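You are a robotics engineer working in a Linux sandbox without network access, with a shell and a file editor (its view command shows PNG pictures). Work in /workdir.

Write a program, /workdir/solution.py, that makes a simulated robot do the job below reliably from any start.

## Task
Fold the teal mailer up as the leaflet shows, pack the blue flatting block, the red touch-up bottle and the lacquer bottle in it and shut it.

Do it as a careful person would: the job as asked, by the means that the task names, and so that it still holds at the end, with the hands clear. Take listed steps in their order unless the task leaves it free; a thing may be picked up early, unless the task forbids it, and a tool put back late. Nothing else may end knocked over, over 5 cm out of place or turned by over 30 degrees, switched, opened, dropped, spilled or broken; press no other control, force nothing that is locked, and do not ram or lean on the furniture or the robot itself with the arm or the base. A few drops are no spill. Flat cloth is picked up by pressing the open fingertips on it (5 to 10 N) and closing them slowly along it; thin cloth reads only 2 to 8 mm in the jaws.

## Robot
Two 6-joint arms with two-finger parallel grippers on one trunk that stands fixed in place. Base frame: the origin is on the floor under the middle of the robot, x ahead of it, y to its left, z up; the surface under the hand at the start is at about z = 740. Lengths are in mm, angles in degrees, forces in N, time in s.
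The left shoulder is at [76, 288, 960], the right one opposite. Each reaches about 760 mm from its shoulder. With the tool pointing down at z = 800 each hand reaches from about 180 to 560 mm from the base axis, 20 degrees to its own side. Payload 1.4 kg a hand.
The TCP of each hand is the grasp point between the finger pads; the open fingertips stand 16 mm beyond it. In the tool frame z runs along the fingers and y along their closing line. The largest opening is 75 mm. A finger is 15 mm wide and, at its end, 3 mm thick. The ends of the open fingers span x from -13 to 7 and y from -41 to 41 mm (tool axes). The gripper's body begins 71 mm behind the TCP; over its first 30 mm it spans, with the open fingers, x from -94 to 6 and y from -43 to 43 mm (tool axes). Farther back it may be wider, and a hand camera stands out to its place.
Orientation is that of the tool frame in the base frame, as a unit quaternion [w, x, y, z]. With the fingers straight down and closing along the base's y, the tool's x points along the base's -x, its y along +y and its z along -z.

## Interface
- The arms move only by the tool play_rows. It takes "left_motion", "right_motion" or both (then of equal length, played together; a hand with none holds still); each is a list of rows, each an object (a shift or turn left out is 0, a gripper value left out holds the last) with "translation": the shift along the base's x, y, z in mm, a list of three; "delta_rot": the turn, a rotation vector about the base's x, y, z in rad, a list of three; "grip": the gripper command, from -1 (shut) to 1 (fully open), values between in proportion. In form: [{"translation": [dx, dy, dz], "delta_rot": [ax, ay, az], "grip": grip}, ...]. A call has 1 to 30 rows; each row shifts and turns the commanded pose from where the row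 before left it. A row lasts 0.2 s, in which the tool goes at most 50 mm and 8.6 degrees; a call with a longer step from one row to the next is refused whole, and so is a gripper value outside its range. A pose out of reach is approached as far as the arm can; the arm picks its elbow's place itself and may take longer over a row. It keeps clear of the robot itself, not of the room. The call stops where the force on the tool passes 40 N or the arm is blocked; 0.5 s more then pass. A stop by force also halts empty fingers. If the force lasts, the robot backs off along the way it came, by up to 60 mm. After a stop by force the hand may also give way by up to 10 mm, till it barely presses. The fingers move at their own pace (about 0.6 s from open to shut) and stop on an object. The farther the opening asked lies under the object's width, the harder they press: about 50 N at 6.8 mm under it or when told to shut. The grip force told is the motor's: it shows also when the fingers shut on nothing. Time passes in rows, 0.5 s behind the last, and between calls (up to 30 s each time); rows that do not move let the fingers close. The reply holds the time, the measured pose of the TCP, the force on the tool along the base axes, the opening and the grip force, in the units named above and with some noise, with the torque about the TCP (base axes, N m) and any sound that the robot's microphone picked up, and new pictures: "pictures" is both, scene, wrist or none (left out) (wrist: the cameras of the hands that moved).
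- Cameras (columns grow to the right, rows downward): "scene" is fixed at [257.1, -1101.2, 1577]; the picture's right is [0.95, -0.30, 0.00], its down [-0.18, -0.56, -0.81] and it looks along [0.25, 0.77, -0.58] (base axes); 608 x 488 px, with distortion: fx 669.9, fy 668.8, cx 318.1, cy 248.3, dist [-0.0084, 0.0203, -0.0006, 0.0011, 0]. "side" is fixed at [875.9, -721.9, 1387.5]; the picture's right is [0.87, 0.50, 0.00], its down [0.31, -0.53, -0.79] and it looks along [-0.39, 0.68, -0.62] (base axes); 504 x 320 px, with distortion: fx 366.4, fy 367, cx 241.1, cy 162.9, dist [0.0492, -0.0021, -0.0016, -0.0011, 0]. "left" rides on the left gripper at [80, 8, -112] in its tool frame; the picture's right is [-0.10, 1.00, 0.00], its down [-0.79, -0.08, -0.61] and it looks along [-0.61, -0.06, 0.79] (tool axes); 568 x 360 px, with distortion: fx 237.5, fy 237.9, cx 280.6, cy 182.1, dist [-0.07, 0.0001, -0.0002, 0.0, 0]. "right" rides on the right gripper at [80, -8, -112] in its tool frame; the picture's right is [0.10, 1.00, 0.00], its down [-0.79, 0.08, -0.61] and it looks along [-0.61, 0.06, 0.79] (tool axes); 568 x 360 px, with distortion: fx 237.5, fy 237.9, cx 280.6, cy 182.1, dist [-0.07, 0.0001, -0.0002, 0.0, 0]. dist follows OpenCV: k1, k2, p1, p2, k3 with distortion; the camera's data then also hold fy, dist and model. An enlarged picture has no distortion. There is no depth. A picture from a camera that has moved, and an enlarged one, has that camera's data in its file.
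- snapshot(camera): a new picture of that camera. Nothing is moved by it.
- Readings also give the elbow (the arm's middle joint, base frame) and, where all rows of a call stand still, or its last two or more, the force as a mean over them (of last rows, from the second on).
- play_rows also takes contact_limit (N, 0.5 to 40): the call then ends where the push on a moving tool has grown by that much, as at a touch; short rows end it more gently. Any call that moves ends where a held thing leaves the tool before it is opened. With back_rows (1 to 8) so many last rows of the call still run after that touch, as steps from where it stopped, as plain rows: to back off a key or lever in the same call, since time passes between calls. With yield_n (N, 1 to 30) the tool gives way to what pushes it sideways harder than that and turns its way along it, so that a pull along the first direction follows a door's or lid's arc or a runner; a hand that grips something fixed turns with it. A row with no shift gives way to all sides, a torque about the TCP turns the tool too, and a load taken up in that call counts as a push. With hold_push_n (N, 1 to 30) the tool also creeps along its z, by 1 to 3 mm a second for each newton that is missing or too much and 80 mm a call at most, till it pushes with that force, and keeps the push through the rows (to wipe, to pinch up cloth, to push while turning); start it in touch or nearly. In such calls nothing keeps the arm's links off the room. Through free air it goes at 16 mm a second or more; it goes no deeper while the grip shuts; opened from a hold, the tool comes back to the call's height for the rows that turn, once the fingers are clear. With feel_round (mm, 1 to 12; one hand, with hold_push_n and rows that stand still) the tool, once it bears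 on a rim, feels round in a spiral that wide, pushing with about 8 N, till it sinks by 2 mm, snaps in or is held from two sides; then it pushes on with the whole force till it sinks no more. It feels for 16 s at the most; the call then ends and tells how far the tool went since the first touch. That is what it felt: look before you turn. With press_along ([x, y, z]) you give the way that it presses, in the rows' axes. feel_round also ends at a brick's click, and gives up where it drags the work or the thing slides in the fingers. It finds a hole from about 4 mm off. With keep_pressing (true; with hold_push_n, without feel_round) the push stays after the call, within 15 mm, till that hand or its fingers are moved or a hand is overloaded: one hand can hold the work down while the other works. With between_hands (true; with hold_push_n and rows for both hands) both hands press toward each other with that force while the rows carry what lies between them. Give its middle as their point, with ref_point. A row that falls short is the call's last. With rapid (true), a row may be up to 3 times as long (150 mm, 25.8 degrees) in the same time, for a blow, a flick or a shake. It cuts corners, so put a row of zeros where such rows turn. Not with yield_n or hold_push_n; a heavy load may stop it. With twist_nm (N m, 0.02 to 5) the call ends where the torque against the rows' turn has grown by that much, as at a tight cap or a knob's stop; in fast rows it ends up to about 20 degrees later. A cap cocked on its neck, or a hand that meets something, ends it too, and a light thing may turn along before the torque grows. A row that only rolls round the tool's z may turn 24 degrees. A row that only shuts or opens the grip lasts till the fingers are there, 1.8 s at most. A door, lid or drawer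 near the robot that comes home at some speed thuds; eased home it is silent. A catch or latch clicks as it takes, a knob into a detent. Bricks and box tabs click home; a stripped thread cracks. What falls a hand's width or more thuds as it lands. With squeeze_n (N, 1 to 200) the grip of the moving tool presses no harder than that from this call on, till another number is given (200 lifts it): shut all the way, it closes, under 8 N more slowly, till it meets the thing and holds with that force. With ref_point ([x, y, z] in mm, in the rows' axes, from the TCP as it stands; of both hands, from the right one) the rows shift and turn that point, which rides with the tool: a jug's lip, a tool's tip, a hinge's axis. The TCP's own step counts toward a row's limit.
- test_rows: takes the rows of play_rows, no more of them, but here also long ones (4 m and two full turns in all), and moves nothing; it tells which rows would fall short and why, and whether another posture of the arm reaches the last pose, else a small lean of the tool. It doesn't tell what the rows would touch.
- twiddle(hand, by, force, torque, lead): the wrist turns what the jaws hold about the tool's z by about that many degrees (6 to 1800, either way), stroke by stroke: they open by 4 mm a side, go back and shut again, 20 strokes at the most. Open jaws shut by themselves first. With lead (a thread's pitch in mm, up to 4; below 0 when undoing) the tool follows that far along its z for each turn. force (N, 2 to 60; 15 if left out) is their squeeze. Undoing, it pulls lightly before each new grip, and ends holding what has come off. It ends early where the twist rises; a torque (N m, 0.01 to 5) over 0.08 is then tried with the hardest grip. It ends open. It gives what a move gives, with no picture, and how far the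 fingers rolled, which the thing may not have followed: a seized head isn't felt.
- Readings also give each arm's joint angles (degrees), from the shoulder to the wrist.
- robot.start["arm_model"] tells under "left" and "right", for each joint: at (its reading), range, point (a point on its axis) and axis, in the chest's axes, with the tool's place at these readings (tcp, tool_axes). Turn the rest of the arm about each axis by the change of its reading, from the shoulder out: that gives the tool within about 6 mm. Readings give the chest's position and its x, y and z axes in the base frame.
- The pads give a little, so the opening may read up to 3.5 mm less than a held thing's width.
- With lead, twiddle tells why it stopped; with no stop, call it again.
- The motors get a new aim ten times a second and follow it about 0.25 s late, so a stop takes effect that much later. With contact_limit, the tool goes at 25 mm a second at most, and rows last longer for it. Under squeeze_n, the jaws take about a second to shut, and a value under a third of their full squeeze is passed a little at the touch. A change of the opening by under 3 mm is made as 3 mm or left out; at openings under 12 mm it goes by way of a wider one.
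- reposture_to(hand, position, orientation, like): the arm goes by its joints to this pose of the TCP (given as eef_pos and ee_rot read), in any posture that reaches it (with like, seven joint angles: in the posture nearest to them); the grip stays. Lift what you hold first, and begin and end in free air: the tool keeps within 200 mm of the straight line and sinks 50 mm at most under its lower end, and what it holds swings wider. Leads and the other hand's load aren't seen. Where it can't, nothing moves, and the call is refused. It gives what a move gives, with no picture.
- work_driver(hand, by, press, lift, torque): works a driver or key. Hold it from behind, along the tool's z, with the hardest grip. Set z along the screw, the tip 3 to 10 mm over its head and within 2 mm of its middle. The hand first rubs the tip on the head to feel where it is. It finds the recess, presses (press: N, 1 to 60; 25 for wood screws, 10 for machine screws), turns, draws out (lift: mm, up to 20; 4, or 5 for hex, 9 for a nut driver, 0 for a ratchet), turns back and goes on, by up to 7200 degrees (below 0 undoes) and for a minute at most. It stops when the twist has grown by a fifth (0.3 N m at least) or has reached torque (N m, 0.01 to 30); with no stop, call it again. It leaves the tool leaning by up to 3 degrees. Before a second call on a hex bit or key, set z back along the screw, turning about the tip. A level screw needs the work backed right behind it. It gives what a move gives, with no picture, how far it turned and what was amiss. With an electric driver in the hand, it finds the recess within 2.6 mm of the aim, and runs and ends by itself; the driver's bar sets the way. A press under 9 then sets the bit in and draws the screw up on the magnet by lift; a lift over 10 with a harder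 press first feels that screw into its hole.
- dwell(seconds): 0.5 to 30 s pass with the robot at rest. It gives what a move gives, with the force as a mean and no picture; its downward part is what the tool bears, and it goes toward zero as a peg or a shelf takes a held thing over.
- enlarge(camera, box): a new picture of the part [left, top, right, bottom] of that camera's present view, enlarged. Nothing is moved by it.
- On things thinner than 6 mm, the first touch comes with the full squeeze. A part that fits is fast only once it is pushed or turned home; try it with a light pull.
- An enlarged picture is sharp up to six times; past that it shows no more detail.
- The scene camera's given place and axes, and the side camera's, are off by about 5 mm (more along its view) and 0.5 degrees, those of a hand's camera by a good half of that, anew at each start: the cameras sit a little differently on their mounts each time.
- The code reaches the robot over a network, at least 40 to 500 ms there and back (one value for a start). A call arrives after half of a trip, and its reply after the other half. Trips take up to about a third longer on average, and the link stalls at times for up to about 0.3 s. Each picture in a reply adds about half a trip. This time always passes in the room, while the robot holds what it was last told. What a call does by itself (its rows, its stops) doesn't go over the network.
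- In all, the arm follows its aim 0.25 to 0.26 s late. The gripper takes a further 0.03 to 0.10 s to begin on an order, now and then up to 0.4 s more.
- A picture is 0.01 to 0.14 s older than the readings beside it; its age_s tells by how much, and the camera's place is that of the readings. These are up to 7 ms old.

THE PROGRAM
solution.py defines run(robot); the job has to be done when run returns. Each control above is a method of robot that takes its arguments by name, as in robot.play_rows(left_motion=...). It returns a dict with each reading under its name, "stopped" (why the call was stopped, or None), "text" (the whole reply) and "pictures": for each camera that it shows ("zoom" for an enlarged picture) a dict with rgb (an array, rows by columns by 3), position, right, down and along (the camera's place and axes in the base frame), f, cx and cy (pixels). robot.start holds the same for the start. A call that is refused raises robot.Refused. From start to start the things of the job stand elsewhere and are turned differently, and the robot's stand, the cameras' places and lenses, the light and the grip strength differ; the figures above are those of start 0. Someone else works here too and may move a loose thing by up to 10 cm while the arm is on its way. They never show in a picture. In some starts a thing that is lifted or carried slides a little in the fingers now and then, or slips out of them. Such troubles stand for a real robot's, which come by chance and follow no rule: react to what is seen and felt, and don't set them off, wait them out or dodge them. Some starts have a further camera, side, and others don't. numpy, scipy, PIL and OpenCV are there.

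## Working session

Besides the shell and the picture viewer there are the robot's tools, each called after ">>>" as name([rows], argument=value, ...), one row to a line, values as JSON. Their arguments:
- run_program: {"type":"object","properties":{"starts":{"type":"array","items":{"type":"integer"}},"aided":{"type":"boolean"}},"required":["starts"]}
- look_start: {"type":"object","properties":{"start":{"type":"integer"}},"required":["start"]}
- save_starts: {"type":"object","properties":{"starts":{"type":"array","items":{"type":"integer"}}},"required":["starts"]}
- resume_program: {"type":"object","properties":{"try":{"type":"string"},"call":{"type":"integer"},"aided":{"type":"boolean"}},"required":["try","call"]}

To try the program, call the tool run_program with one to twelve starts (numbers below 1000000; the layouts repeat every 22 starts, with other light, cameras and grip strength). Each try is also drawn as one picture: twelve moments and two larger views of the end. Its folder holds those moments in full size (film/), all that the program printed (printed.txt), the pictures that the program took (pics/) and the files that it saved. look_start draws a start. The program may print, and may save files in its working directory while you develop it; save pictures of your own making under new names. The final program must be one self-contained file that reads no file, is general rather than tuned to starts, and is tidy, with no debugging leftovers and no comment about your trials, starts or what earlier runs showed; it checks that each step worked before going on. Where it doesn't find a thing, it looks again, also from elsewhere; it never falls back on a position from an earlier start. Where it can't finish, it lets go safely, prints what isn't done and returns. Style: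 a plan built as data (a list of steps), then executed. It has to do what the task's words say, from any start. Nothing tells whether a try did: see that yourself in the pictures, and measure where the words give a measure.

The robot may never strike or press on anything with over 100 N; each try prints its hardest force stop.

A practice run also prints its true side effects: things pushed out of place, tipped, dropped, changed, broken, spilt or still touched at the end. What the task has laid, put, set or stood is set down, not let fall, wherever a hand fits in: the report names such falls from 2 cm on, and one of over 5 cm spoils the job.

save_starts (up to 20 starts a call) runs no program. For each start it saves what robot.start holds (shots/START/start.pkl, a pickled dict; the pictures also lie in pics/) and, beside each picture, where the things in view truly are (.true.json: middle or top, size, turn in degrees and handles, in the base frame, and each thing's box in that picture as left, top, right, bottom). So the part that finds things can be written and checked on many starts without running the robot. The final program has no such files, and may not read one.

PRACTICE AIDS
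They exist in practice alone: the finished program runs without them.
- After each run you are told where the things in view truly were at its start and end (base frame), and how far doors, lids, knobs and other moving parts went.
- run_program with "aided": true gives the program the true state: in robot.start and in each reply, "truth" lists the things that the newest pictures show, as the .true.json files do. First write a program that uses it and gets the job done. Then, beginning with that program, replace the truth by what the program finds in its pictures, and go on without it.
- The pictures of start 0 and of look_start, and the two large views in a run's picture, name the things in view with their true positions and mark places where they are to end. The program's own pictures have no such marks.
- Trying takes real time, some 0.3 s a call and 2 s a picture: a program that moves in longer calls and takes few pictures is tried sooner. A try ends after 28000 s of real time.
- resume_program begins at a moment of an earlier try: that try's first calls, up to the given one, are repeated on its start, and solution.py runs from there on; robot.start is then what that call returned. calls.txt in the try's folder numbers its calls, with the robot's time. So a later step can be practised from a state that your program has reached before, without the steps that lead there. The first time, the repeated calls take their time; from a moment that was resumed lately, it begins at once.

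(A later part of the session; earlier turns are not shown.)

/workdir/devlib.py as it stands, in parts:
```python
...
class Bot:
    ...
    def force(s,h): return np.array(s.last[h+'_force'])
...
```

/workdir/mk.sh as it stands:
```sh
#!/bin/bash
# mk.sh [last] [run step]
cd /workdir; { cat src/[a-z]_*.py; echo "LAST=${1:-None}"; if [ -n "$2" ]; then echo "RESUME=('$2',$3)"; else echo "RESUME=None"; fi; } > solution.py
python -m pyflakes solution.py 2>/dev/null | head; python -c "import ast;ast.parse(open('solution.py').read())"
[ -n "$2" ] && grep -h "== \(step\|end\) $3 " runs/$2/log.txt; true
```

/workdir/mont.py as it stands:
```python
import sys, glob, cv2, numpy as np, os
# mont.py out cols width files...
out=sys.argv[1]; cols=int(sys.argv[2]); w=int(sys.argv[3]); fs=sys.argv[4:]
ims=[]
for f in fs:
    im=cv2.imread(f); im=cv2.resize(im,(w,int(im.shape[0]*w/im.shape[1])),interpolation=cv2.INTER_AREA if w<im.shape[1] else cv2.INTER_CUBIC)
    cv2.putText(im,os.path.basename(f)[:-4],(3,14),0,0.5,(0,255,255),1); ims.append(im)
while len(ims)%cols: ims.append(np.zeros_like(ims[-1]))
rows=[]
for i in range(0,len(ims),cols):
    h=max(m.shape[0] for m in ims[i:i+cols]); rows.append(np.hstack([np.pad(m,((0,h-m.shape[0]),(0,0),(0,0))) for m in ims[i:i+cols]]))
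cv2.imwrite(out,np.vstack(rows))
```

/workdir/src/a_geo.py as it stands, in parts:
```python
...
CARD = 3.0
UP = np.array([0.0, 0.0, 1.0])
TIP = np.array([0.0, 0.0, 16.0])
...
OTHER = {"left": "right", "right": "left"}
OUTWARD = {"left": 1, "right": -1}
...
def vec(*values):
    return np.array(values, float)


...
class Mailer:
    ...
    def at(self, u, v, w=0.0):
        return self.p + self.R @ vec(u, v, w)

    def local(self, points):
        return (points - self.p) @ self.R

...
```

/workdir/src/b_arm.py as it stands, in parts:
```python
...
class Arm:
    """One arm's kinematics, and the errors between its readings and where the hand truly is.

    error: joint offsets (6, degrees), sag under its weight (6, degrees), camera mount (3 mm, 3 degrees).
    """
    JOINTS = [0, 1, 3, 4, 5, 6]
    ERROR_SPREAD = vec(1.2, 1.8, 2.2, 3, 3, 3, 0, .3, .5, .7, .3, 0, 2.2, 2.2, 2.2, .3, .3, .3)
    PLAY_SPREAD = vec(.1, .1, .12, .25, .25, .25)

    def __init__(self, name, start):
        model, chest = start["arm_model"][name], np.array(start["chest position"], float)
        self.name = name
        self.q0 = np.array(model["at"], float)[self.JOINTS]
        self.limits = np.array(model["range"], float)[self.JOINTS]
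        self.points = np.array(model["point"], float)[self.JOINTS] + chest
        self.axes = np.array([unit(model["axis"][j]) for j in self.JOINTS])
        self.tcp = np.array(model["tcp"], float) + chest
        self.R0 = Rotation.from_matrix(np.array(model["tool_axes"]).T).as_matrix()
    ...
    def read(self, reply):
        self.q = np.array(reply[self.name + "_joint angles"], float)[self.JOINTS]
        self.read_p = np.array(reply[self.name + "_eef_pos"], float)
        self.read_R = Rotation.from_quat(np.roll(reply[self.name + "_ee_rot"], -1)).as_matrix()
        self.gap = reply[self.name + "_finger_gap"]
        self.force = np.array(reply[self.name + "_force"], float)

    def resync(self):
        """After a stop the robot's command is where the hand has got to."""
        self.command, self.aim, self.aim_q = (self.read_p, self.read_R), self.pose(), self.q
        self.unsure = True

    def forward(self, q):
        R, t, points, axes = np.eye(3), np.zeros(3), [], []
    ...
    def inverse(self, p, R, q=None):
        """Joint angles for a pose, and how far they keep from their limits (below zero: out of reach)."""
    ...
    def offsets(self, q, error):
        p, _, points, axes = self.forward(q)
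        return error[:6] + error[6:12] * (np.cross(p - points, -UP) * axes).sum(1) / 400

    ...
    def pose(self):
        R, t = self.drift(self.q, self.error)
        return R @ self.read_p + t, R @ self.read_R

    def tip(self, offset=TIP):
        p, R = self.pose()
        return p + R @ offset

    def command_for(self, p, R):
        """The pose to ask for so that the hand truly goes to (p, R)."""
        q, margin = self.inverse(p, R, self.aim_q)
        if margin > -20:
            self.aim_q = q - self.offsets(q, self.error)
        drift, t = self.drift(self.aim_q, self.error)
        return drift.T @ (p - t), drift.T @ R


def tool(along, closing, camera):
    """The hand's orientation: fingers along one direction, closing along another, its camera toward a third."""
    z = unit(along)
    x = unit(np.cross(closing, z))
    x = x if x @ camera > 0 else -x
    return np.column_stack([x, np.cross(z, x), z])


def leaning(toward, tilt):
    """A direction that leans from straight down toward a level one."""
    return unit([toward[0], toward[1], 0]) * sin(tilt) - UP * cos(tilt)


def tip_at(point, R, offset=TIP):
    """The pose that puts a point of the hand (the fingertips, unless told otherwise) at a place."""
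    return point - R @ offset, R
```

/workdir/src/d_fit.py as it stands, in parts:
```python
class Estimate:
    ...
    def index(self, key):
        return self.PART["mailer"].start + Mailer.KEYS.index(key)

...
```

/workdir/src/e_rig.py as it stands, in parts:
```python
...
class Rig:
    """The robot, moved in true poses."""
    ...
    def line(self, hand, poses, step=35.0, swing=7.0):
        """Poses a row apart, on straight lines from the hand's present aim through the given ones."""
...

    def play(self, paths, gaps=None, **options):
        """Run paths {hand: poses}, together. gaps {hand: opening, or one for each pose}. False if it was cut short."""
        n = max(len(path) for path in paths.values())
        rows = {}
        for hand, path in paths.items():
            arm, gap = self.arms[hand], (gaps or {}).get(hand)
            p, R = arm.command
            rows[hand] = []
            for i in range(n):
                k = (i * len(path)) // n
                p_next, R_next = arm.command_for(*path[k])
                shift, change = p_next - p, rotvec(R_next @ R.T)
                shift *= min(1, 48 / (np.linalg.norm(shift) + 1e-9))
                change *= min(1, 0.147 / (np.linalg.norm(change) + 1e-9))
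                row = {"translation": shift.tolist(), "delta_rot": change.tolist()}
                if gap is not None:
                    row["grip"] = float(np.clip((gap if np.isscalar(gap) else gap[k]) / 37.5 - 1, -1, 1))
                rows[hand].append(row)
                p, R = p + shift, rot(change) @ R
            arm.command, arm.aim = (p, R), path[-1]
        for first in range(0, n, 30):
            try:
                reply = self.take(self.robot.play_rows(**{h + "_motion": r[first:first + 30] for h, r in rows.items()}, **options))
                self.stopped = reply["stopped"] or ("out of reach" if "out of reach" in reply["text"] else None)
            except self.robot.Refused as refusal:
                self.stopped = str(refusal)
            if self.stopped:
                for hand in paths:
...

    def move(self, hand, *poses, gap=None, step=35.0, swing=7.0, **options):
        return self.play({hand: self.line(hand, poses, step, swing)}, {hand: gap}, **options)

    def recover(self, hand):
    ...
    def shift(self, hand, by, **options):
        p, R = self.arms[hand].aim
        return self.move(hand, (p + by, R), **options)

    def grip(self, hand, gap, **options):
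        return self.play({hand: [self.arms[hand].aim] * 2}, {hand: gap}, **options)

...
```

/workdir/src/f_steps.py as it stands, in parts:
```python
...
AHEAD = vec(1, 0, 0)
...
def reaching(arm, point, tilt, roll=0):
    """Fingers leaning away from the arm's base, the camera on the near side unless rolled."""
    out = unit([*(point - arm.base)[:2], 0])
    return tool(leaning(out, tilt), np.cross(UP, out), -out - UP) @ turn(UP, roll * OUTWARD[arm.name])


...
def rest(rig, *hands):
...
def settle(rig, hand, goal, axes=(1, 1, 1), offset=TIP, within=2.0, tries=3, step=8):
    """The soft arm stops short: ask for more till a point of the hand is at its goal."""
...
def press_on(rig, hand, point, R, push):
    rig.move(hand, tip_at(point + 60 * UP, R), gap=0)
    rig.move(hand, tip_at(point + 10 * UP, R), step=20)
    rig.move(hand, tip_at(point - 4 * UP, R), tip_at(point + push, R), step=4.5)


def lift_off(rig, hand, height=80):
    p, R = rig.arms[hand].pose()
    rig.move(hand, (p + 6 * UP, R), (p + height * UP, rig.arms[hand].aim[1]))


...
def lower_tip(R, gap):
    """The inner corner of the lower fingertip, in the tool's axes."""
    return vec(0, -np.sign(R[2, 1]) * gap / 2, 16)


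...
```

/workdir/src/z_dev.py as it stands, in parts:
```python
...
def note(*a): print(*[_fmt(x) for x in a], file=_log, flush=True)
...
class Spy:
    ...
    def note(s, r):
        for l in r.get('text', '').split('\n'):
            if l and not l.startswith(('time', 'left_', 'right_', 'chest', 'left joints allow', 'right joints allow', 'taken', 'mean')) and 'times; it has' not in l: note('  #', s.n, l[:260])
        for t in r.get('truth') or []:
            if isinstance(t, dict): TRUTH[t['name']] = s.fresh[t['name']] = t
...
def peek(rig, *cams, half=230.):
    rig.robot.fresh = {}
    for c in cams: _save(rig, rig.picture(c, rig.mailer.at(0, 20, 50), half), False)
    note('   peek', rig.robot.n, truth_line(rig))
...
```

```bash
cd /workdir; cat src/f_steps.py src/y_exp.py src/z_dev.py
```

```text
# ---------------------------------------------------------------- steps
AHEAD = vec(1, 0, 0)
TOWARD_ROBOT = -AHEAD


def rest_pose(hand):
    return vec(290, 330 * OUTWARD[hand], 960), tool(-UP, vec(0, 1, 0), TOWARD_ROBOT)


def reaching(arm, point, tilt, roll=0):
    """Fingers leaning away from the arm's base, the camera on the near side unless rolled."""
    out = unit([*(point - arm.base)[:2], 0])
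    return tool(leaning(out, tilt), np.cross(UP, out), -out - UP) @ turn(UP, roll * OUTWARD[arm.name])


def watching(arm, target, distance, tilt, roll):
    """A pose from which the hand's camera looks at a target."""
    R = reaching(arm, target, tilt, roll)
    return target - R @ (vec(80, 0, -112) + distance * vec(-0.61, 0, 0.79)), R


def rest(rig, *hands):
    hands = hands or HANDS
    paths = {}
    for hand in hands:
        p, R = rig.arms[hand].aim
        paths[hand] = rig.line(hand, [(vec(p[0], p[1], max(p[2], 880)), R), rest_pose(hand)])
    rig.play(paths)
    for hand in hands:
        rig.recover(hand)


def calibrate(rig, first):
    for hand in HANDS:
        arm, count = rig.arms[hand], 0
        rest(rig, OTHER[hand])
        for tilt, roll in ((0, 0), (20, 0), (15, 70), (35, 60), (15, -60)):
            for distance in (260, 320, 380, 440):
                p, R = watching(arm, rig.mailer.at(0, 40), distance, tilt, roll)
                if p[2] > TABLE + 85 and arm.inverse(p, R)[1] > 8:
                    rig.move(hand, (p, R), gap=75)
                    if first and count < 3:
                        rig.known.fit_fingertips(rig.picture(hand))
                    rig.look(hand, tries=80 if first and count < 3 else 0)
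                    note(hand, tilt, roll, distance, rig.shares, arm.error[:6], arm.error[12:15], rig.mailer.state[[0, 1, 5]])
                    count += 1
                    break
    rest(rig)


def find_bench_edge(rig, hand="left"):
    R = tool(-UP, AHEAD, vec(0, OUTWARD[hand], 0))
    xs, ys = np.arange(178, 390.0), np.arange(-150, 150.0, 3)
    rig.edge = 330.0
    for _ in range(2):
        rig.move(hand, (vec(rig.edge + 30, 90 * OUTWARD[hand], 900), R))
        view = rig.picture(hand)
        pixels = view.project(np.dstack([*np.meshgrid(xs, ys), np.full((len(ys), len(xs)), TABLE)]))
        colour, usable = view.sample(view.image, pixels), view.shows(pixels) & (view.sample(view.teal, pixels) < 0.04)
        change = np.linalg.norm(np.log(colour[:, 6:] + 15) - np.log(colour[:, :-6] + 15), axis=2)
        change = np.minimum(change, 0.6) * usable[:, 6:] * usable[:, :-6]
        profile = np.convolve(change.mean(0), np.ones(5) / 5, "same")
        rig.edge = float(xs[3 + profile.argmax()])
        note("edge", rig.edge, profile.max(), np.median(profile))
    rest(rig, hand)


def fingertip_at(arm, point):
    """Shut fingertips at a point, leaning no more than the reach asks for."""
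    tilt = np.clip((np.linalg.norm((point - arm.base)[:2]) - 450) / 4, 0, 48)
    return tip_at(point, reaching(arm, point, tilt), CORNER)


def settle(rig, hand, goal, axes=(1, 1, 1), offset=TIP, within=2.0, tries=3, step=8):
    """The soft arm stops short: ask for more till a point of the hand is at its goal."""
    for _ in range(tries):
        miss = (goal - rig.arms[hand].tip(offset)) * axes
        if np.linalg.norm(miss) < within:
            break
        rig.shift(hand, miss * min(1, 20 / np.linalg.norm(miss)), step=step)


def press_on(rig, hand, point, R, push):
    rig.move(hand, tip_at(point + 60 * UP, R), gap=0)
    rig.move(hand, tip_at(point + 10 * UP, R), step=20)
    rig.move(hand, tip_at(point - 4 * UP, R), tip_at(point + push, R), step=4.5)


def lift_off(rig, hand, height=80):
    p, R = rig.arms[hand].pose()
    rig.move(hand, (p + 6 * UP, R), (p + height * UP, rig.arms[hand].aim[1]))


BALANCE = 55j
HULL = np.array([s * u + 1j * v for s in (-1, 1) for u, v in ((82, -114), (126, -100), (220, -44), (220, 44), (129, 182), (60, 262))])
PUSHES = [(s * u + 1j * v, s * du + 1j * dv) for s in (-1, 1) for u, v, du, dv in (
    (45, -114, 0, 1), (126.5, -80, -1, 0), (190, -45, 0, 1), (219.5, 22, -1, 0), (219.5, -22, -1, 0), (190, 45, 0, -1),
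    (129.5, 168, -1, 0), (105, 191, -0.34, -0.94), (69.4, 232, -1, 0), (25, 267, 0, -1))]


def spin(degrees):
    return np.exp(1j * np.radians(degrees))


def pushed(rig, middle, yaw, steps=26):
    """What pushing on an edge would do to the flat blank, 10 mm a step. Places on the bench are complex numbers here.

    For each push and step: where the fingertip is, the blank's middle and yaw, and the hand that can do it.
    """
    lever = np.repeat([point - BALANCE for point, _ in PUSHES], 3)
    normal = np.repeat([way for _, way in PUSHES], 3)
    way = 10 * normal * np.tile(spin(vec(-20, 0, 20)), len(PUSHES))
    rate = np.degrees((np.conj(lever) * way).imag / (135 ** 2 + np.abs(lever) ** 2))
    yaws = yaw + rate[:, None] * np.arange(steps + 1)
    contact = middle + spin(yaw) * lever[:, None] + np.cumsum(spin(yaws) * way[:, None], 1) - spin(yaw) * way[:, None]
    finger = contact - 6 * spin(yaws) * normal[:, None]
    finger[:, 0] -= 18 * spin(yaw) * normal
    middles = contact - spin(yaws) * lever[:, None]
    far = np.array([np.maximum.accumulate(np.abs(finger - complex(*rig.arms[hand].base[:2])), 1) for hand in HANDS])
    hull = middles[..., None] + spin(yaws)[..., None] * (HULL - BALANCE)
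    outside = np.maximum.reduce([170 - hull.real, hull.real - rig.edge - 460, np.abs(hull.imag) - 300]).max(2).clip(0)
    worse = np.maximum.accumulate((outside - outside[:, :1]).clip(0), 1)
    possible = (far.min(0) < 620) & (np.minimum.accumulate(finger.real, 1) > rig.edge + 18)
    effort = np.where(possible, 2 * worse + 0.4 * np.arange(steps + 1) + 0.1 * (far.min(0) - 500).clip(0), np.inf)
    return finger, middles, yaws, far.argmin(0), effort


def turn_blank(rig):
    """Push the flat blank round till its front faces the robot, a little way in from the edge of the bench."""
    goal = rig.edge + 114 + 55 + 35

    def miss(middle, yaw):
        return 2.5 * np.abs(wrap(yaw + 90)) + np.abs(middle - goal)

    for _ in range(12):
        m = rig.mailer
        middle = complex(*m.at(0, BALANCE.imag)[:2])
        if abs(wrap(m["yaw"] + 90)) < 14 and -25 < (middle - goal).real < 70 and abs(middle.imag) < 50:
            return
        finger, middles, yaws, hands, effort = pushed(rig, middle, m["yaw"])
        now = miss(middles, yaws) + effort
        choices = []
        for push in np.argsort(now[:, 2:].min(1))[:30]:
            for n in {2 + now[push, 2:].argmin(), 8, 16}:
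                after = pushed(rig, middles[push, n], yaws[push, n])
                then = (miss(*after[1:3]) + after[4]).min() + effort[push, n]
                choices.append((then + 0.4 * now[push, n], push, n))
        _, push, n = min(choices)
        hand = HANDS[hands[push, n]]
        arm, path = rig.arms[hand], [vec(z.real, z.imag, TABLE) for z in finger[push, :n + 1]]
        origin = middles[push, n] - spin(yaws[push, n]) * BALANCE
        note("stroke", hand, m.local(path[0]), path[0], path[-1], vec(origin.real, origin.imag, wrap(yaws[push, n])))
        rest(rig, OTHER[hand])
        touch_down(rig, {hand: path[0]})
        note(" down", arm.tip(CORNER), arm.force)
        rig.move(hand, *[fingertip_at(arm, point - 4 * UP) for point in path[1:]], step=15)
        note(" end", arm.tip(CORNER), arm.force)
        lift_off(rig, hand, 150)
        for key, value, spread in (("x", origin.real, 8 + n), ("y", origin.imag, 8 + n), ("yaw", yaws[push, n], 3 + n / 2)):
            rig.known.expect(key, value, spread)
        rig.look("left", "right", "scene", tries=60)
    raise Trouble("the blank would not turn to face the robot")


def touch_down(rig, points):
    for height, step in ((60, 35), (10, 20), (-4, 4)):
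        rig.play({hand: rig.line(hand, [fingertip_at(rig.arms[hand], point + height * UP)], step)
                  for hand, point in points.items()}, dict.fromkeys(points, 0))


def overhang_front(rig):
    """Both hands push on the side walls' far edges till the front wall stands out over the edge of the bench."""
    for _ in range(3):
        m = rig.mailer
        overhang = rig.edge - m.at(-45, -114)[0]
        note("overhang", overhang, m.state[[0, 1, 5]])
        if overhang > 5 and abs(wrap(m["yaw"] + 90)) < 4:
            return
        starts = {hand: m.at(-185 * OUTWARD[hand], 45 + 24) for hand in HANDS}
        ends = {hand: vec(rig.edge - 11 + 114 + 45, m["y"] + 185 * OUTWARD[hand], TABLE) for hand in HANDS}
        touch_down(rig, starts)
        level = max(min(point[0] for point in starts.values()), ends["left"][0])
        for x in (level, ends["left"][0]):
            rig.play({h: rig.line(h, [fingertip_at(rig.arms[h], vec(x + 2, ends[h][1], TABLE - 4))], 8) for h in HANDS})
        for hand in HANDS:
            settle(rig, hand, ends[hand], (1, 0, 0), vec(8, 0, 16), within=1.5)
            note(" end", rig.arms[hand].tip(CORNER), ends[hand], rig.arms[hand].force)
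        rig.play({h: rig.line(h, [(rig.arms[h].pose()[0] + by, rig.arms[h].aim[1]) for by in (vec(8, 0, 6), vec(-60, 0, 140))]) for h in HANDS})
        for key, value, spread in (("x", rig.edge - 11 + 114, 6), ("y", m["y"], 15), ("yaw", -90, 3)):
            rig.known.expect(key, value, spread)
        rig.look("left", "right", "scene", tries=30)
    raise Trouble("the blank would not slide to the edge of the bench")


def lower_tip(R, gap):
    """The inner corner of the lower fingertip, in the tool's axes."""
    return vec(0, -np.sign(R[2, 1]) * gap / 2, 16)


def wall_grip(m, hand, u, angle, camera, lean=0, height=32):
    """The pose that holds the front wall by its faces."""
    up = -m.v * cos(angle) + m.R[:, 2] * sin(angle)
    R = tool(-up * cos(lean) + m.u * sin(lean), np.cross(up, m.u), camera)
    return tip_at(m.at(u, -49, CARD / 2) + up * height, R)


def raise_front(rig, hand="left"):
    m, holder, side = rig.mailer, OTHER[hand], OUTWARD[hand]
    arm, u, outward = rig.arms[hand], -50 * side, vec(0, side, 0)

    def finger(point, tilt, gap=75):
        R = tool(leaning(m.v, tilt), m.v, outward)
        return tip_at(point, R, lower_tip(R, gap))

    def show(tag, gap=75):
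        note(tag, m.local(arm.tip(lower_tip(arm.aim[1], gap))), "holder", m.local(rig.arms[holder].tip()), arm.force, rig.arms[holder].force)

    rest(rig, holder)
    rig.move(hand, finger(m.at(u, -114 - 8, 70), 10), gap=75)
    press_on(rig, holder, m.at(46 * side, 8, CARD), tool(leaning(outward, 30), outward, TOWARD_ROBOT), -38 * UP - 17 * outward - 8 * m.v)
    rig.move(hand, finger(m.at(u, -114 - 8, 12), 10), step=15)
    settle(rig, hand, m.at(u, -114 - 7, 12), (1, 1, 0), lower_tip(arm.aim[1], 75))
    tilt = 22

    def under(angle, ahead, up):
        edge = m.at(u, -49 - 65 * cos(angle) + ahead, 65 * sin(angle) + up)
        lean = np.interp(angle, [0, 30, 60], [tilt, 32, 28])
        return finger(edge + 19 * leaning(m.v, lean), lean)

    def against(angle, radius=44, gap=75):
        point = m.at(u, -49 - radius * cos(angle) - 1.5 * sin(angle), 1.5 + radius * sin(angle) - 1.5 * cos(angle))
        return finger(point, np.interp(angle, [60, 90, 138], [28, 24, 40]), gap)

    rig.shift(hand, -20 * UP, step=4)
    show("dipped")
    rig.move(hand, under(0, -4, -4), under(0, 18, -4), step=5, swing=3)
    show("seated"), peek(rig, hand)
    for t in (15, 30, 50):
        rig.move(hand, *[under(t, 18 - t / 5, 4) for t in (t - 10, t)], step=4)
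        show(t), peek(rig, hand)
    rig.move(hand, *[against(t) for t in (70, 90)], step=8)
    show("90")
    rig.move(hand, *[against(t) for t in (105, 120, 138)], step=8)
    show("138")
    settle(rig, hand, against(137)[0], offset=vec(0, 0, 0), tries=2)
    show("more")
    peek(rig, hand, "scene")
    rig.wait(25)
    rig.move(hand, *[against(t) for t in (120, 100, 80, 65)], step=12)
    lift_off(rig, holder, 40)
    rig.shift(holder, 60 * UP - 80 * outward)
    rig.known.expect("front", 82, 8)
    rig.known.loosen(["x", "y"], 6), rig.known.loosen(["yaw"], 3)
    rig.look(hand, holder)
    m = rig.mailer
    rig.move(hand, wall_grip(m, hand, u, 88, outward), step=12)
    rig.grip(hand, 0)
    note("pinch", arm.gap, rig.mailer.state[[0, 1, 5, 6]])


def aided_start(rig):
    t = TRUTH['teal mailer']
    for k, v, s in (('x', t['centre'][0], 5), ('y', t['centre'][1], 5), ('z', 740, 0), ('yaw', t['yaw'], 1)): rig.known.expect(k, v, s)
    rest(rig); rig.look('scene')
def aided_move(rig, name, hand, to):
    t = TRUTH[name]; P = vec(*t['centre']); arm = rig.arms[hand]; to = vec(*to, P[2])
    R = reaching(arm, P, 15)
    if 'block' in name: R = tool(-UP, heading(t['yaw'] + 90), TOWARD_ROBOT)
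    rig.move(hand, (P + 80 * UP, R), gap=75); rig.move(hand, (P + 12 * UP, R), step=15); rig.grip(hand, 0, squeeze_n=20)
    rig.move(hand, (P + 30 * UP, R), (to + 30 * UP, R)); rig.move(hand, (to + 10 * UP, R), step=6); rig.grip(hand, 75, squeeze_n=200); rig.shift(hand, 90 * UP)
def trust(rig): rig.known.trust_cameras(); rig.loud = 1
def dev_plan():
    return [(aided_start,), (calibrate, True), (aided_move, 'blue flatting block', 'right', (530, -390)), (aided_move, 'red touch-up bottle', 'left', (480, 400)),
            (trust,), (find_bench_edge,), (turn_blank,), (overhang_front,), (raise_front,)]
# ---------------------------------------------------------------- DEV ONLY
import os, pickle, traceback
np.set_printoptions(precision=1, suppress=True, linewidth=220, legacy='1.25')
_log = open('log.txt', 'w'); TRUTH = {}
def _fmt(x):
    if isinstance(x, (float, np.floating)): return '%.2f' % x if abs(x) < 2 else '%.1f' % x
    if isinstance(x, (list, tuple)): return '[' + ' '.join(_fmt(y) for y in x) + ']'
    if isinstance(x, dict): return '{' + ' '.join(f'{k}:{_fmt(v)}' for k, v in x.items()) + '}'
    return ' '.join(str(x).split())
def note(*a): print(*[_fmt(x) for x in a], file=_log, flush=True)
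def _short(n):
    n = n[12:].replace(' wall top', ' top').replace(' wall', '').replace('lid wing', 'wing').replace(' flap', ''); return n
class Spy:
    def __init__(s, robot, n=0): s.r = robot; s.n = n; s.start = robot.start; s.Refused = robot.Refused; s.fresh = {}; s.note(robot.start)
    def note(s, r):
        for l in r.get('text', '').split('\n'):
            if l and not l.startswith(('time', 'left_', 'right_', 'chest', 'left joints allow', 'right joints allow', 'taken', 'mean')) and 'times; it has' not in l: note('  #', s.n, l[:260])
        for t in r.get('truth') or []:
            if isinstance(t, dict): TRUTH[t['name']] = s.fresh[t['name']] = t
    def __getattr__(s, name):
        def call(**k):
            s.n += 1
            try: r = getattr(s.r, name)(**k)
            except s.Refused as e: note('  # REFUSED', s.n, str(e)[:260]); raise
            s.note(r); s.last = r; return r
        return call
def _abbr(n): return ''.join(w[0] for w in n.split()).upper() if ' ' in n else n
def truth_line(rig):
    f = rig.robot.fresh; m = f.get('teal mailer')
    return ('%s y%s t%s ' % (m['centre'], m['yaw'], m['tilt']) if m else '') + ' '.join('%s=%.0f' % (_abbr(_short(n)), t['now']) for n, t in sorted(f.items()) if 'now' in t and abs(t['now']) > 1.5)
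def _save(rig, v, overlay):
    k = 1.0 if v.size[0] > 560 else 1.2
    im = cv2.resize(v.image[..., ::-1].clip(0, 255).astype(np.uint8), None, fx=k, fy=k)
    if overlay:
        e = expected_edges(rig.mailer.frames(), v); d, ok = find_edges(v, e, 3)
        for p, o in zip(e['pixel'], ok): cv2.circle(im, (round(k * p[0]), round(k * p[1])), 1, (0, 255, 255) if o else (0, 0, 255), -1)
    cv2.imwrite('v%03d_%s.jpg' % (rig.robot.n, v.name), im)
def _keep(rig, views, before=None):
    arms = rig.arms
    pickle.dump(dict(views=views, x=before or (rig.known.x, rig.known.cov), truth=dict(rig.robot.fresh), arms=arms), open('k%03d.pkl' % rig.robot.n, 'wb'))
def peek(rig, *cams, half=230.):
    rig.robot.fresh = {}
    for c in cams: _save(rig, rig.picture(c, rig.mailer.at(0, 20, 50), half), False)
    note('   peek', rig.robot.n, truth_line(rig))
_look = Rig.look
def _dev_look(rig, *cams, **k):
    rig.robot.fresh = {}; views = _look(rig, *cams, **k); m = rig.mailer
    if getattr(rig, 'loud', 0):
        for v in views: _save(rig, v, True)
        note('   look', rig.robot.n, rig.shares, m.state[:6], ' '.join('%s=%.0f' % (_abbr(n), m[n]) for n in CREASES if abs(m[n]) > 1.5), '| true', truth_line(rig))
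    return views
Rig.look = _dev_look
def _dump(rig, name):
    r, rig.robot = rig.robot, None
    import copyreg, io
    class P(pickle.Pickler):
        def reducer_override(s, o):
            if type(o) in (Rig, Arm, Estimate, View, Mailer): return (object.__new__, (object,)) if 0 else (dict, (), None, None, iter([('__cls__', type(o).__name__)] + list(vars(o).items())))
            return NotImplemented
    P(open(name, 'wb')).dump((rig, r.n, TRUTH)); rig.robot = r
def _revive(o, seen):
    if id(o) in seen: return seen[id(o)]
    if isinstance(o, dict):
        if '__cls__' in o:
            x = seen[id(o)] = object.__new__(globals()[o['__cls__']]); vars(x).update({k: _revive(v, seen) for k, v in o.items() if k != '__cls__'}); return x
        x = seen[id(o)] = {}; x.update({k: _revive(v, seen) for k, v in o.items()}); return x
    if isinstance(o, list): return [_revive(v, seen) for v in o]
    return o
def run(robot):
    first = 0
    if RESUME:
        first = RESUME[1]; d, n, t = pickle.load(open('../%s/ck%d.pkl' % RESUME, 'rb')); rig = _revive(d, {}); TRUTH.update(t); rig.robot = Spy(robot, n)
    else: rig = Rig(Spy(robot))
    plan = dev_plan()
    try:
        for i, (step, *args) in list(enumerate(plan))[first:LAST]:
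            note('== step', i, step.__name__, args, 'call', rig.robot.n); _dump(rig, 'ck%d.pkl' % i); step(rig, *args)
        note('== end', i + 1, 'call', rig.robot.n); _dump(rig, 'ck%d.pkl' % (i + 1))
    except Exception: note(traceback.format_exc()[-900:])
_play = Rig.play; _REC = []
def _dev_play(rig, paths, *a, **k):
    ok = _play(rig, paths, *a, **k); r = rig.robot.last
    if ok:
        for h, arm in rig.arms.items():
            if not getattr(arm, 'unsure', 0) and h + '_wrist_torque' in r:
                p0, R0 = arm.forward(arm.q)[:2]
                qc = arm.inverse(arm.command[0] + p0 - arm.read_p, arm.command[1] @ arm.read_R.T @ R0, arm.q)[0]
                p, R, pts, ax = arm.forward(arm.q); J = np.vstack([np.cross(ax, p - pts).T / 1000, ax.T])
                _REC.append((h, arm.q, qc - arm.q, J.T @ np.r_[arm.force, r[h + '_wrist_torque']]))
        pickle.dump(_REC, open('rec.pkl', 'wb'))
    return ok
Rig.play = _dev_play
```

View /workdir/start0/pics/000_scene.png

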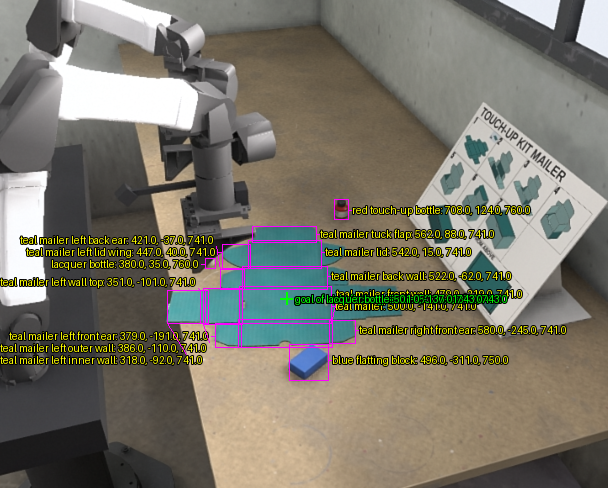

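View /workdir/tmp/leaf.png

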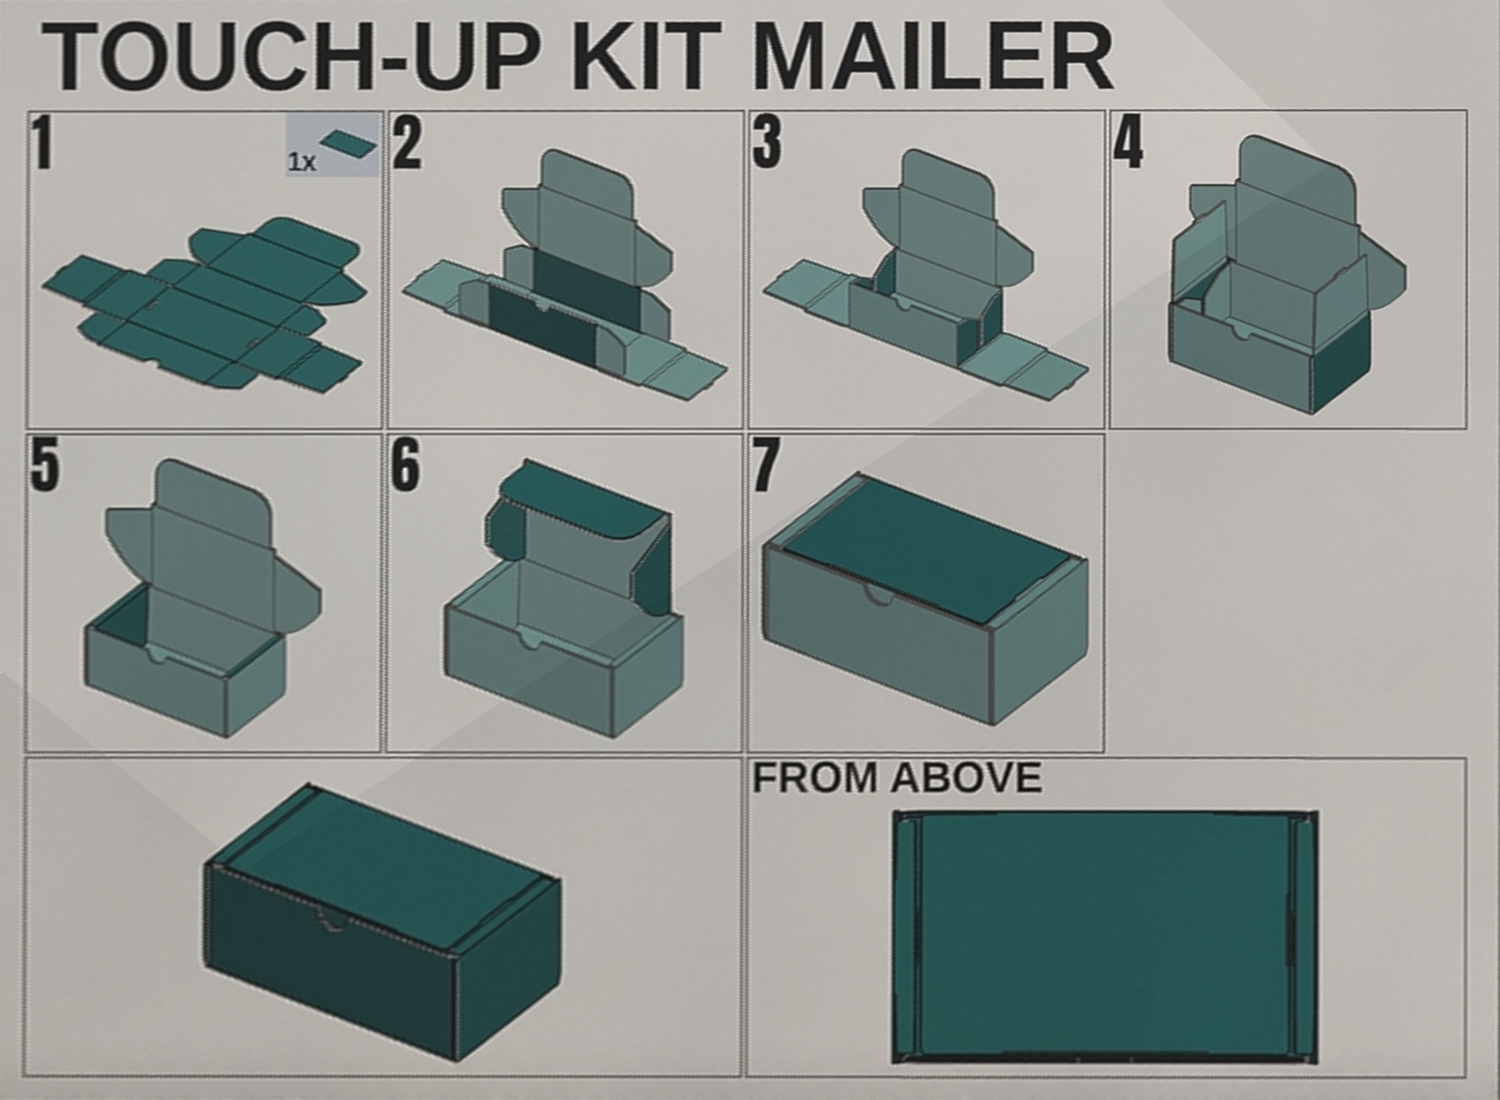

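```bash
cd /workdir
python - <<'E'
import re
s=open('src/b_arm.py').read()
s=s.replace('''    PLAY_SPREAD = vec(.1, .1, .12, .25, .25, .25)
''','''    PLAY_SPREAD = vec(.1, .1, .12, .25, .25, .25)
    STIFFNESS = vec(80, 80, 80, 10, 10, 10)
''')
s=s.replace('''        self.unsure = True

    def forward''','''        self.push, self.unsure = np.zeros(3), True

    def forward''')
s=s.replace('''    def command_for(self, p, R):
        """The pose to ask for so that the hand truly goes to (p, R)."""
        q, margin = self.inverse(p, R, self.aim_q)
        if margin > -20:
            self.aim_q = q - self.offsets(q, self.error)
        drift, t = self.drift(self.aim_q, self.error)
        return drift.T @ (p - t), drift.T @ R
''','''    def command_for(self, p, R, push=np.zeros(3)):
        """The pose to ask for so that the hand truly goes to (p, R) while its fingertips push with a force."""
        q, margin = self.inverse(p, R, self.aim_q)
        if margin > -20:
            self.aim_q = q - self.offsets(q, self.error)
        drift, t = self.drift(self.aim_q, self.error)
        p0, R0, points, axes = self.forward(self.aim_q)
        give = np.cross(axes, p0 + R0 @ TIP - points) @ push / 1000 / self.STIFFNESS
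        p1, R1 = self.forward(self.aim_q + np.degrees(give))[:2]
        return drift.T @ (p - t) + p1 - p0, R1 @ R0.T @ drift.T @ R
''')
open('src/b_arm.py','w').write(s)
s=open('src/e_rig.py').read()
s=s.replace('''    def play(self, paths, gaps=None, **options):
        """Run paths {hand: poses}, together. gaps {hand: opening, or one for each pose}. False if it was cut short."""''','''    def play(self, paths, gaps=None, pushes=None, **options):
        """Run paths {hand: poses}, together. False if it was cut short.

        gaps {hand: opening, or one for each pose}; pushes {hand: force to build up on the way and then keep}.
        """''')
s=s.replace('''            p, R = arm.command
            rows[hand] = []''','''            push = (pushes or {}).get(hand)
            push = arm.push if push is None else push
            p, R = arm.command
            rows[hand] = []''')
s=s.replace("arm.command_for(*path[k])","arm.command_for(*path[k], arm.push + (push - arm.push) * (i + 1) / n)")
s=s.replace("arm.command, arm.aim = (p, R), path[-1]","arm.command, arm.aim, arm.push = (p, R), path[-1], push")
s=s.replace('''    def move(self, hand, *poses, gap=None, step=35.0, swing=7.0, **options):
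        return self.play({hand: self.line(hand, poses, step, swing)}, {hand: gap}, **options)
''','''    def move(self, hand, *poses, gap=None, push=None, step=35.0, swing=7.0, **options):
        return self.play({hand: self.line(hand, poses, step, swing)}, {hand: gap}, {hand: push}, **options)

    def bear(self, hand, push, rows=5):
        return self.play({hand: [self.arms[hand].aim] * rows}, pushes={hand: push})
''')
open('src/e_rig.py','w').write(s)
s=open('src/z_dev.py').read()
s=s.replace("and 'times; it has' not in l","and 'times; it has' not in l and 'stops so far' not in l")
s=s[:s.index('_play = Rig.play')]
s=s.replace("rig.robot = Spy(robot, n)","rig.robot = Spy(robot, n); [vars(a).setdefault('push', np.zeros(3)) for a in rig.arms.values()]")
open('src/z_dev.py','w').write(s)

s=open('src/f_steps.py').read()
s=s.replace('''    rig.move(hand, tip_at(point + 60 * UP, R), gap=0)
    rig.move(hand, tip_at(point + 10 * UP, R), step=20)
    rig.move(hand, tip_at(point - 4 * UP, R), tip_at(point + push, R), step=4.5)
''','''    rig.move(hand, tip_at(point + 60 * UP, R), gap=gap)
    rig.move(hand, tip_at(point + 10 * UP, R), step=20)
    rig.move(hand, tip_at(point, R), step=4)
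    rig.bear(hand, -force * UP, 6)
''').replace("def press_on(rig, hand, point, R, push):","def press_on(rig, hand, point, R, force=12, gap=0):")
s=s.replace('''    p, R = rig.arms[hand].pose()
    rig.move(hand, (p + 6 * UP, R), (p + height * UP, rig.arms[hand].aim[1]))''','''    p, R = rig.arms[hand].pose()
    rig.move(hand, (p + 3 * UP, R), (p + 8 * UP, R), push=NO_PUSH)
    rig.shift(hand, (height - 8) * UP)''')
s=s.replace("TOWARD_ROBOT = -AHEAD\n","TOWARD_ROBOT = -AHEAD\nNO_PUSH = np.zeros(3)\n")
s=s[:s.index('def raise_front')]
open('src/f_steps.py','w').write(s)
E
cat > src/g_walls.py <<'E'
def take_front(rig, hand="left"):
    """Hook the overhanging front wall with one finger, raise it and pinch it, while the other hand holds the lid down."""
    m, holder, side = rig.mailer, OTHER[hand], OUTWARD[hand]
    arm, u, outward = rig.arms[hand], -38 * side, vec(0, side, 0)

    def finger(point, tilt, gap=75):
        R = tool(leaning(m.v, tilt), m.v, outward)
        return tip_at(point, R, lower_tip(R, gap))

    def hook(height, tilt, depth=19, gap=75):
        return finger(m.at(u, -114 + height ** 2 / 260, height) + depth * leaning(m.v, tilt), tilt, gap)

    def show(tag):
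        note(tag, m.local(arm.tip(lower_tip(arm.aim[1], arm.gap))), "holder", m.local(rig.arms[holder].tip()), arm.force, rig.arms[holder].force, arm.gap)

    rest(rig, holder)
    rig.move(hand, finger(m.at(u, -114 - 8, 70), 10), gap=75)
    point = m.at(u / 2, 135, CARD)
    press_on(rig, holder, point, reaching(rig.arms[holder], point, 35))
    rig.move(hand, finger(m.at(u, -114 - 8, 12), 10), step=15)
    settle(rig, hand, m.at(u, -114 - 7, 12), (1, 1, 0), lower_tip(arm.aim[1], 75))
    rig.shift(hand, -20 * UP, step=4)
    show("dipped")
    rig.move(hand, hook(-2, 21), step=4, swing=3)
    rig.bear(hand, 3.5 * m.v)
    show("seated"), peek(rig, hand)
    rig.move(hand, hook(10, 24), hook(22, 32), step=4, swing=3)
    show("22"), peek(rig, hand)
    rig.move(hand, hook(34, 42, 22), hook(44, 50, 25), step=4, swing=3, push=1.5 * m.v)
    show("44"), peek(rig, hand, "scene")
    gaps = np.linspace(75, 0, 13)[1:]
    rig.play({hand: [hook(44, 50, 25, max(gap, 3)) for gap in gaps]}, {hand: gaps}, {hand: NO_PUSH})
    rig.grip(hand, 0)
    show("shut"), peek(rig, hand, "scene")
    lift_off(rig, holder)
    show("free"), peek(rig, hand)


E
sed -i 's/(raise_front,)/(take_front,)/' src/y_exp.py; ./mk.sh 9 033_start8 8
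```

```text
== step 8 raise_front [] call 100
```

>>> resume_program(try="033_start8", call=100, aided=true)

```text
start 8: the program ran to its end; ended at 179 s after 23 calls; force stops 0; side effects: kit box front is still touched; picture: runs/039_start8/film.png
truly, at the start (base frame, mm): teal mailer middle [442.0, 18.0, 741.0], turned 162.0 degrees; blue flatting block middle [456.0, -307.0, 750.0], turned -114.0 degrees; teal mailer inside top [440.0, 15.0, 743.0], turned 162.0 degrees; red touch-up bottle middle [403.0, 218.0, 760.0], turned 129.0 degrees; lacquer bottle middle [560.0, 326.0, 760.0], turned -149.0 degrees; teal mailer right lid wing middle [298.0, -103.0, 741.0], turned to 0.0 degrees (shut 90.0, open 0.0); teal mailer right back ear middle [318.0, -25.0, 741.0], turned to 0.0 degrees (shut 90.0, open 0.0); teal mailer right front ear middle [368.0, 127.0, 741.0], turned to -0.0 degrees (shut 90.0, open 0.0); teal mailer lid middle [391.0, -135.0, 741.0], turned to -0.0 degrees (shut 90.0, open 0.0); teal mailer back wall middle [416.0, -59.0, 741.0], turned to -0.0 degrees (shut 90.0, open 0.0); teal mailer tuck flap middle [367.0, -207.0, 741.0], turned to -0.0 degrees (shut 90.0, open 0.0); teal mailer right wall top middle [295.0, 67.0, 741.0], turned to -0.0 degrees (shut 90.0, open 0.0); teal mailer right outer wall middle [329.0, 56.0, 741.0], turned to -0.0 degrees (shut 90.0, open 0.0); teal mailer right inner wall middle [262.0, 78.0, 741.0], turned to -0.0 degrees (shut 90.0, open 0.0); teal mailer front wall middle [467.0, 95.0, 741.0], turned to 0.0 degrees (shut 90.0, open 0.0); teal mailer left lid wing middle [484.0, -165.0, 741.0], turned to 0.0 degrees (shut 90.0, open 0.0)
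truly, at the end (base frame, mm): teal mailer middle [349.0, -33.0, 766.0], turned -89.0 degrees; blue flatting block middle [541.0, -392.0, 750.0], turned -115.0 degrees; teal mailer inside top [353.0, -33.0, 766.0], turned -89.0 degrees; red touch-up bottle middle [478.0, 411.0, 760.0], turned 129.0 degrees; lacquer bottle middle [560.0, 326.0, 760.0], turned -149.0 degrees; teal mailer front wall middle [277.0, -35.0, 801.0], turned to 20.5 degrees (shut 90.0, open 0.0); teal mailer left front ear middle [276.0, 69.0, 800.0], turned to 0.0 degrees (shut 90.0, open 0.0); teal mailer back wall middle [428.0, -31.0, 746.0], turned to 9.5 degrees (shut 90.0, open 0.0); teal mailer lid middle [508.0, -29.0, 742.0], turned to 8.2 degrees (shut 90.0, open 0.0); teal mailer left outer wall middle [346.0, 85.0, 766.0], turned to -0.3 degrees (shut 90.0, open 0.0); teal mailer left lid wing middle [505.0, 69.0, 742.0], turned to 0.2 degrees (shut 90.0, open 0.0); teal mailer left back ear middle [424.0, 73.0, 747.0], turned to 0.1 degrees (shut 90.0, open 0.0); teal mailer left wall top middle [345.0, 121.0, 766.0], turned to -0.0 degrees (shut 90.0, open 0.0); teal mailer right front ear middle [281.0, -139.0, 800.0], turned to 0.1 degrees (shut 90.0, open 0.0); teal mailer tuck flap middle [584.0, -27.0, 741.0], turned to 0.1 degrees (shut 90.0, open 0.0); teal mailer right lid wing middle [509.0, -127.0, 742.0], turned to 0.1 degrees (shut 90.0, open 0.0)
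truly, parts that move: teal mailer right lid wing turns from 90 (shut) to 0 (open) degrees: 0 at the start, 0 to 0.1 on the way, 0.1 at the end; teal mailer right back ear turns from 90 (shut) to 0 (open) degrees: 0 at the start, 0 to 0.1 on the way, 0.1 at the end; teal mailer right front ear turns from 90 (shut) to 0 (open) degrees: -0 at the start, -0 to 0.1 on the way, 0.1 at the end; teal mailer lid turns from 90 (shut) to 0 (open) degrees: -0 at the start, -0 to 8.4 on the way, 8.2 at the end; teal mailer back wall turns from 90 (shut) to 0 (open) degrees: -0 at the start, -0 to 9.5 on the way, 9.5 at the end; teal mailer tuck flap turns from 90 (shut) to 0 (open) degrees: -0 at the start, -0 to 0.1 on the way, 0.1 at the end; teal mailer right wall top turns from 90 (shut) to 0 (open) degrees: -0 at the start, -0 to -0 on the way, 0 at the end; teal mailer right outer wall turns from 90 (shut) to 0 (open) degrees: -0 at the start, -0 to -0 on the way, 0 at the end
```

```bash
cd /workdir; cat > lg <<'E'
#!/bin/bash
# lg [n]: log of the last n runs
for d in $(ls -d /workdir/runs/*|tail -${1:-1}); do echo "--- $(basename $d)"; cut -c1-${W:-250} $d/log.txt | tail -${T:-70}; done
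E
chmod +x lg; ./lg
```

```text
--- 039_start8
== step 8 take_front [] call 100
dipped [ -37.6 -122.3 -5.2] holder [-19.1 131.1 3.1] [-0.6 2.3 0.4] [ 0.4 1.1 12.2] 74.9
seated [ -39.1 -102.2 -17. ] holder [-19.1 131.1 3.1] [-3.2 1.3 0.5] [ 2.2 2. 10.6] 74.9
peek 111 [346.0, -33.0, 742.0] y-89.0 t0
22 [-39.3 -97.3 5.3] holder [-19.1 131.2 3.1] [-1.3 -0.4 -0.1] [ 1.1 1.8 10.7] 74.9
peek 113 [347.0, -33.0, 750.0] y-89.0 t6 back=2 lid=3
44 [-40.5 -86.6 26.9] holder [-19.1 131. 3.1] [ 0.1 -0.7 -1. ] [ 0.8 1.6 11.5] 74.9
peek 116 [347.0, -33.0, 758.0] y-89.0 t11 back=5 lid=6
# 117 left hand out of reach, approached as far as the arm can: row 2 (row 2: the arm would meet the robot's body; short by 4.0 mm and 0.0 degrees)
shut [-39.8 -61. 58.7] holder [-19.1 130.9 3.1] [0.6 0. 0.3] [ 1.3 1.9 11. ] 2.1
peek 120 [349.0, -33.0, 766.0] y-89.0 t18 back=9 front=20 lid=8
free [-39.8 -60.9 58.9] holder [-16.7 128.2 79.6] [ 0.4 -1. 0.2] [-0.3 0.9 -0.4] 2.1
peek 123 [349.0, -33.0, 766.0] y-89.0 t18 back=10 front=20 lid=8
== end 9 call 123
```

```bash
cd /workdir/runs/039_start8; ls; python ../../mont.py ../../tmp/m.jpg 3 500 v111* v115* v116* v119* v120* v123*
```

```text
calls.txt
ck8.pkl
ck9.pkl
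film
film.png
log.txt
pics
printed.txt
solution.py
v111_left.jpg
v113_left.jpg
v115_left.jpg
v116_scene.jpg
v119_left.jpg
v120_scene.jpg
v123_left.jpg
```

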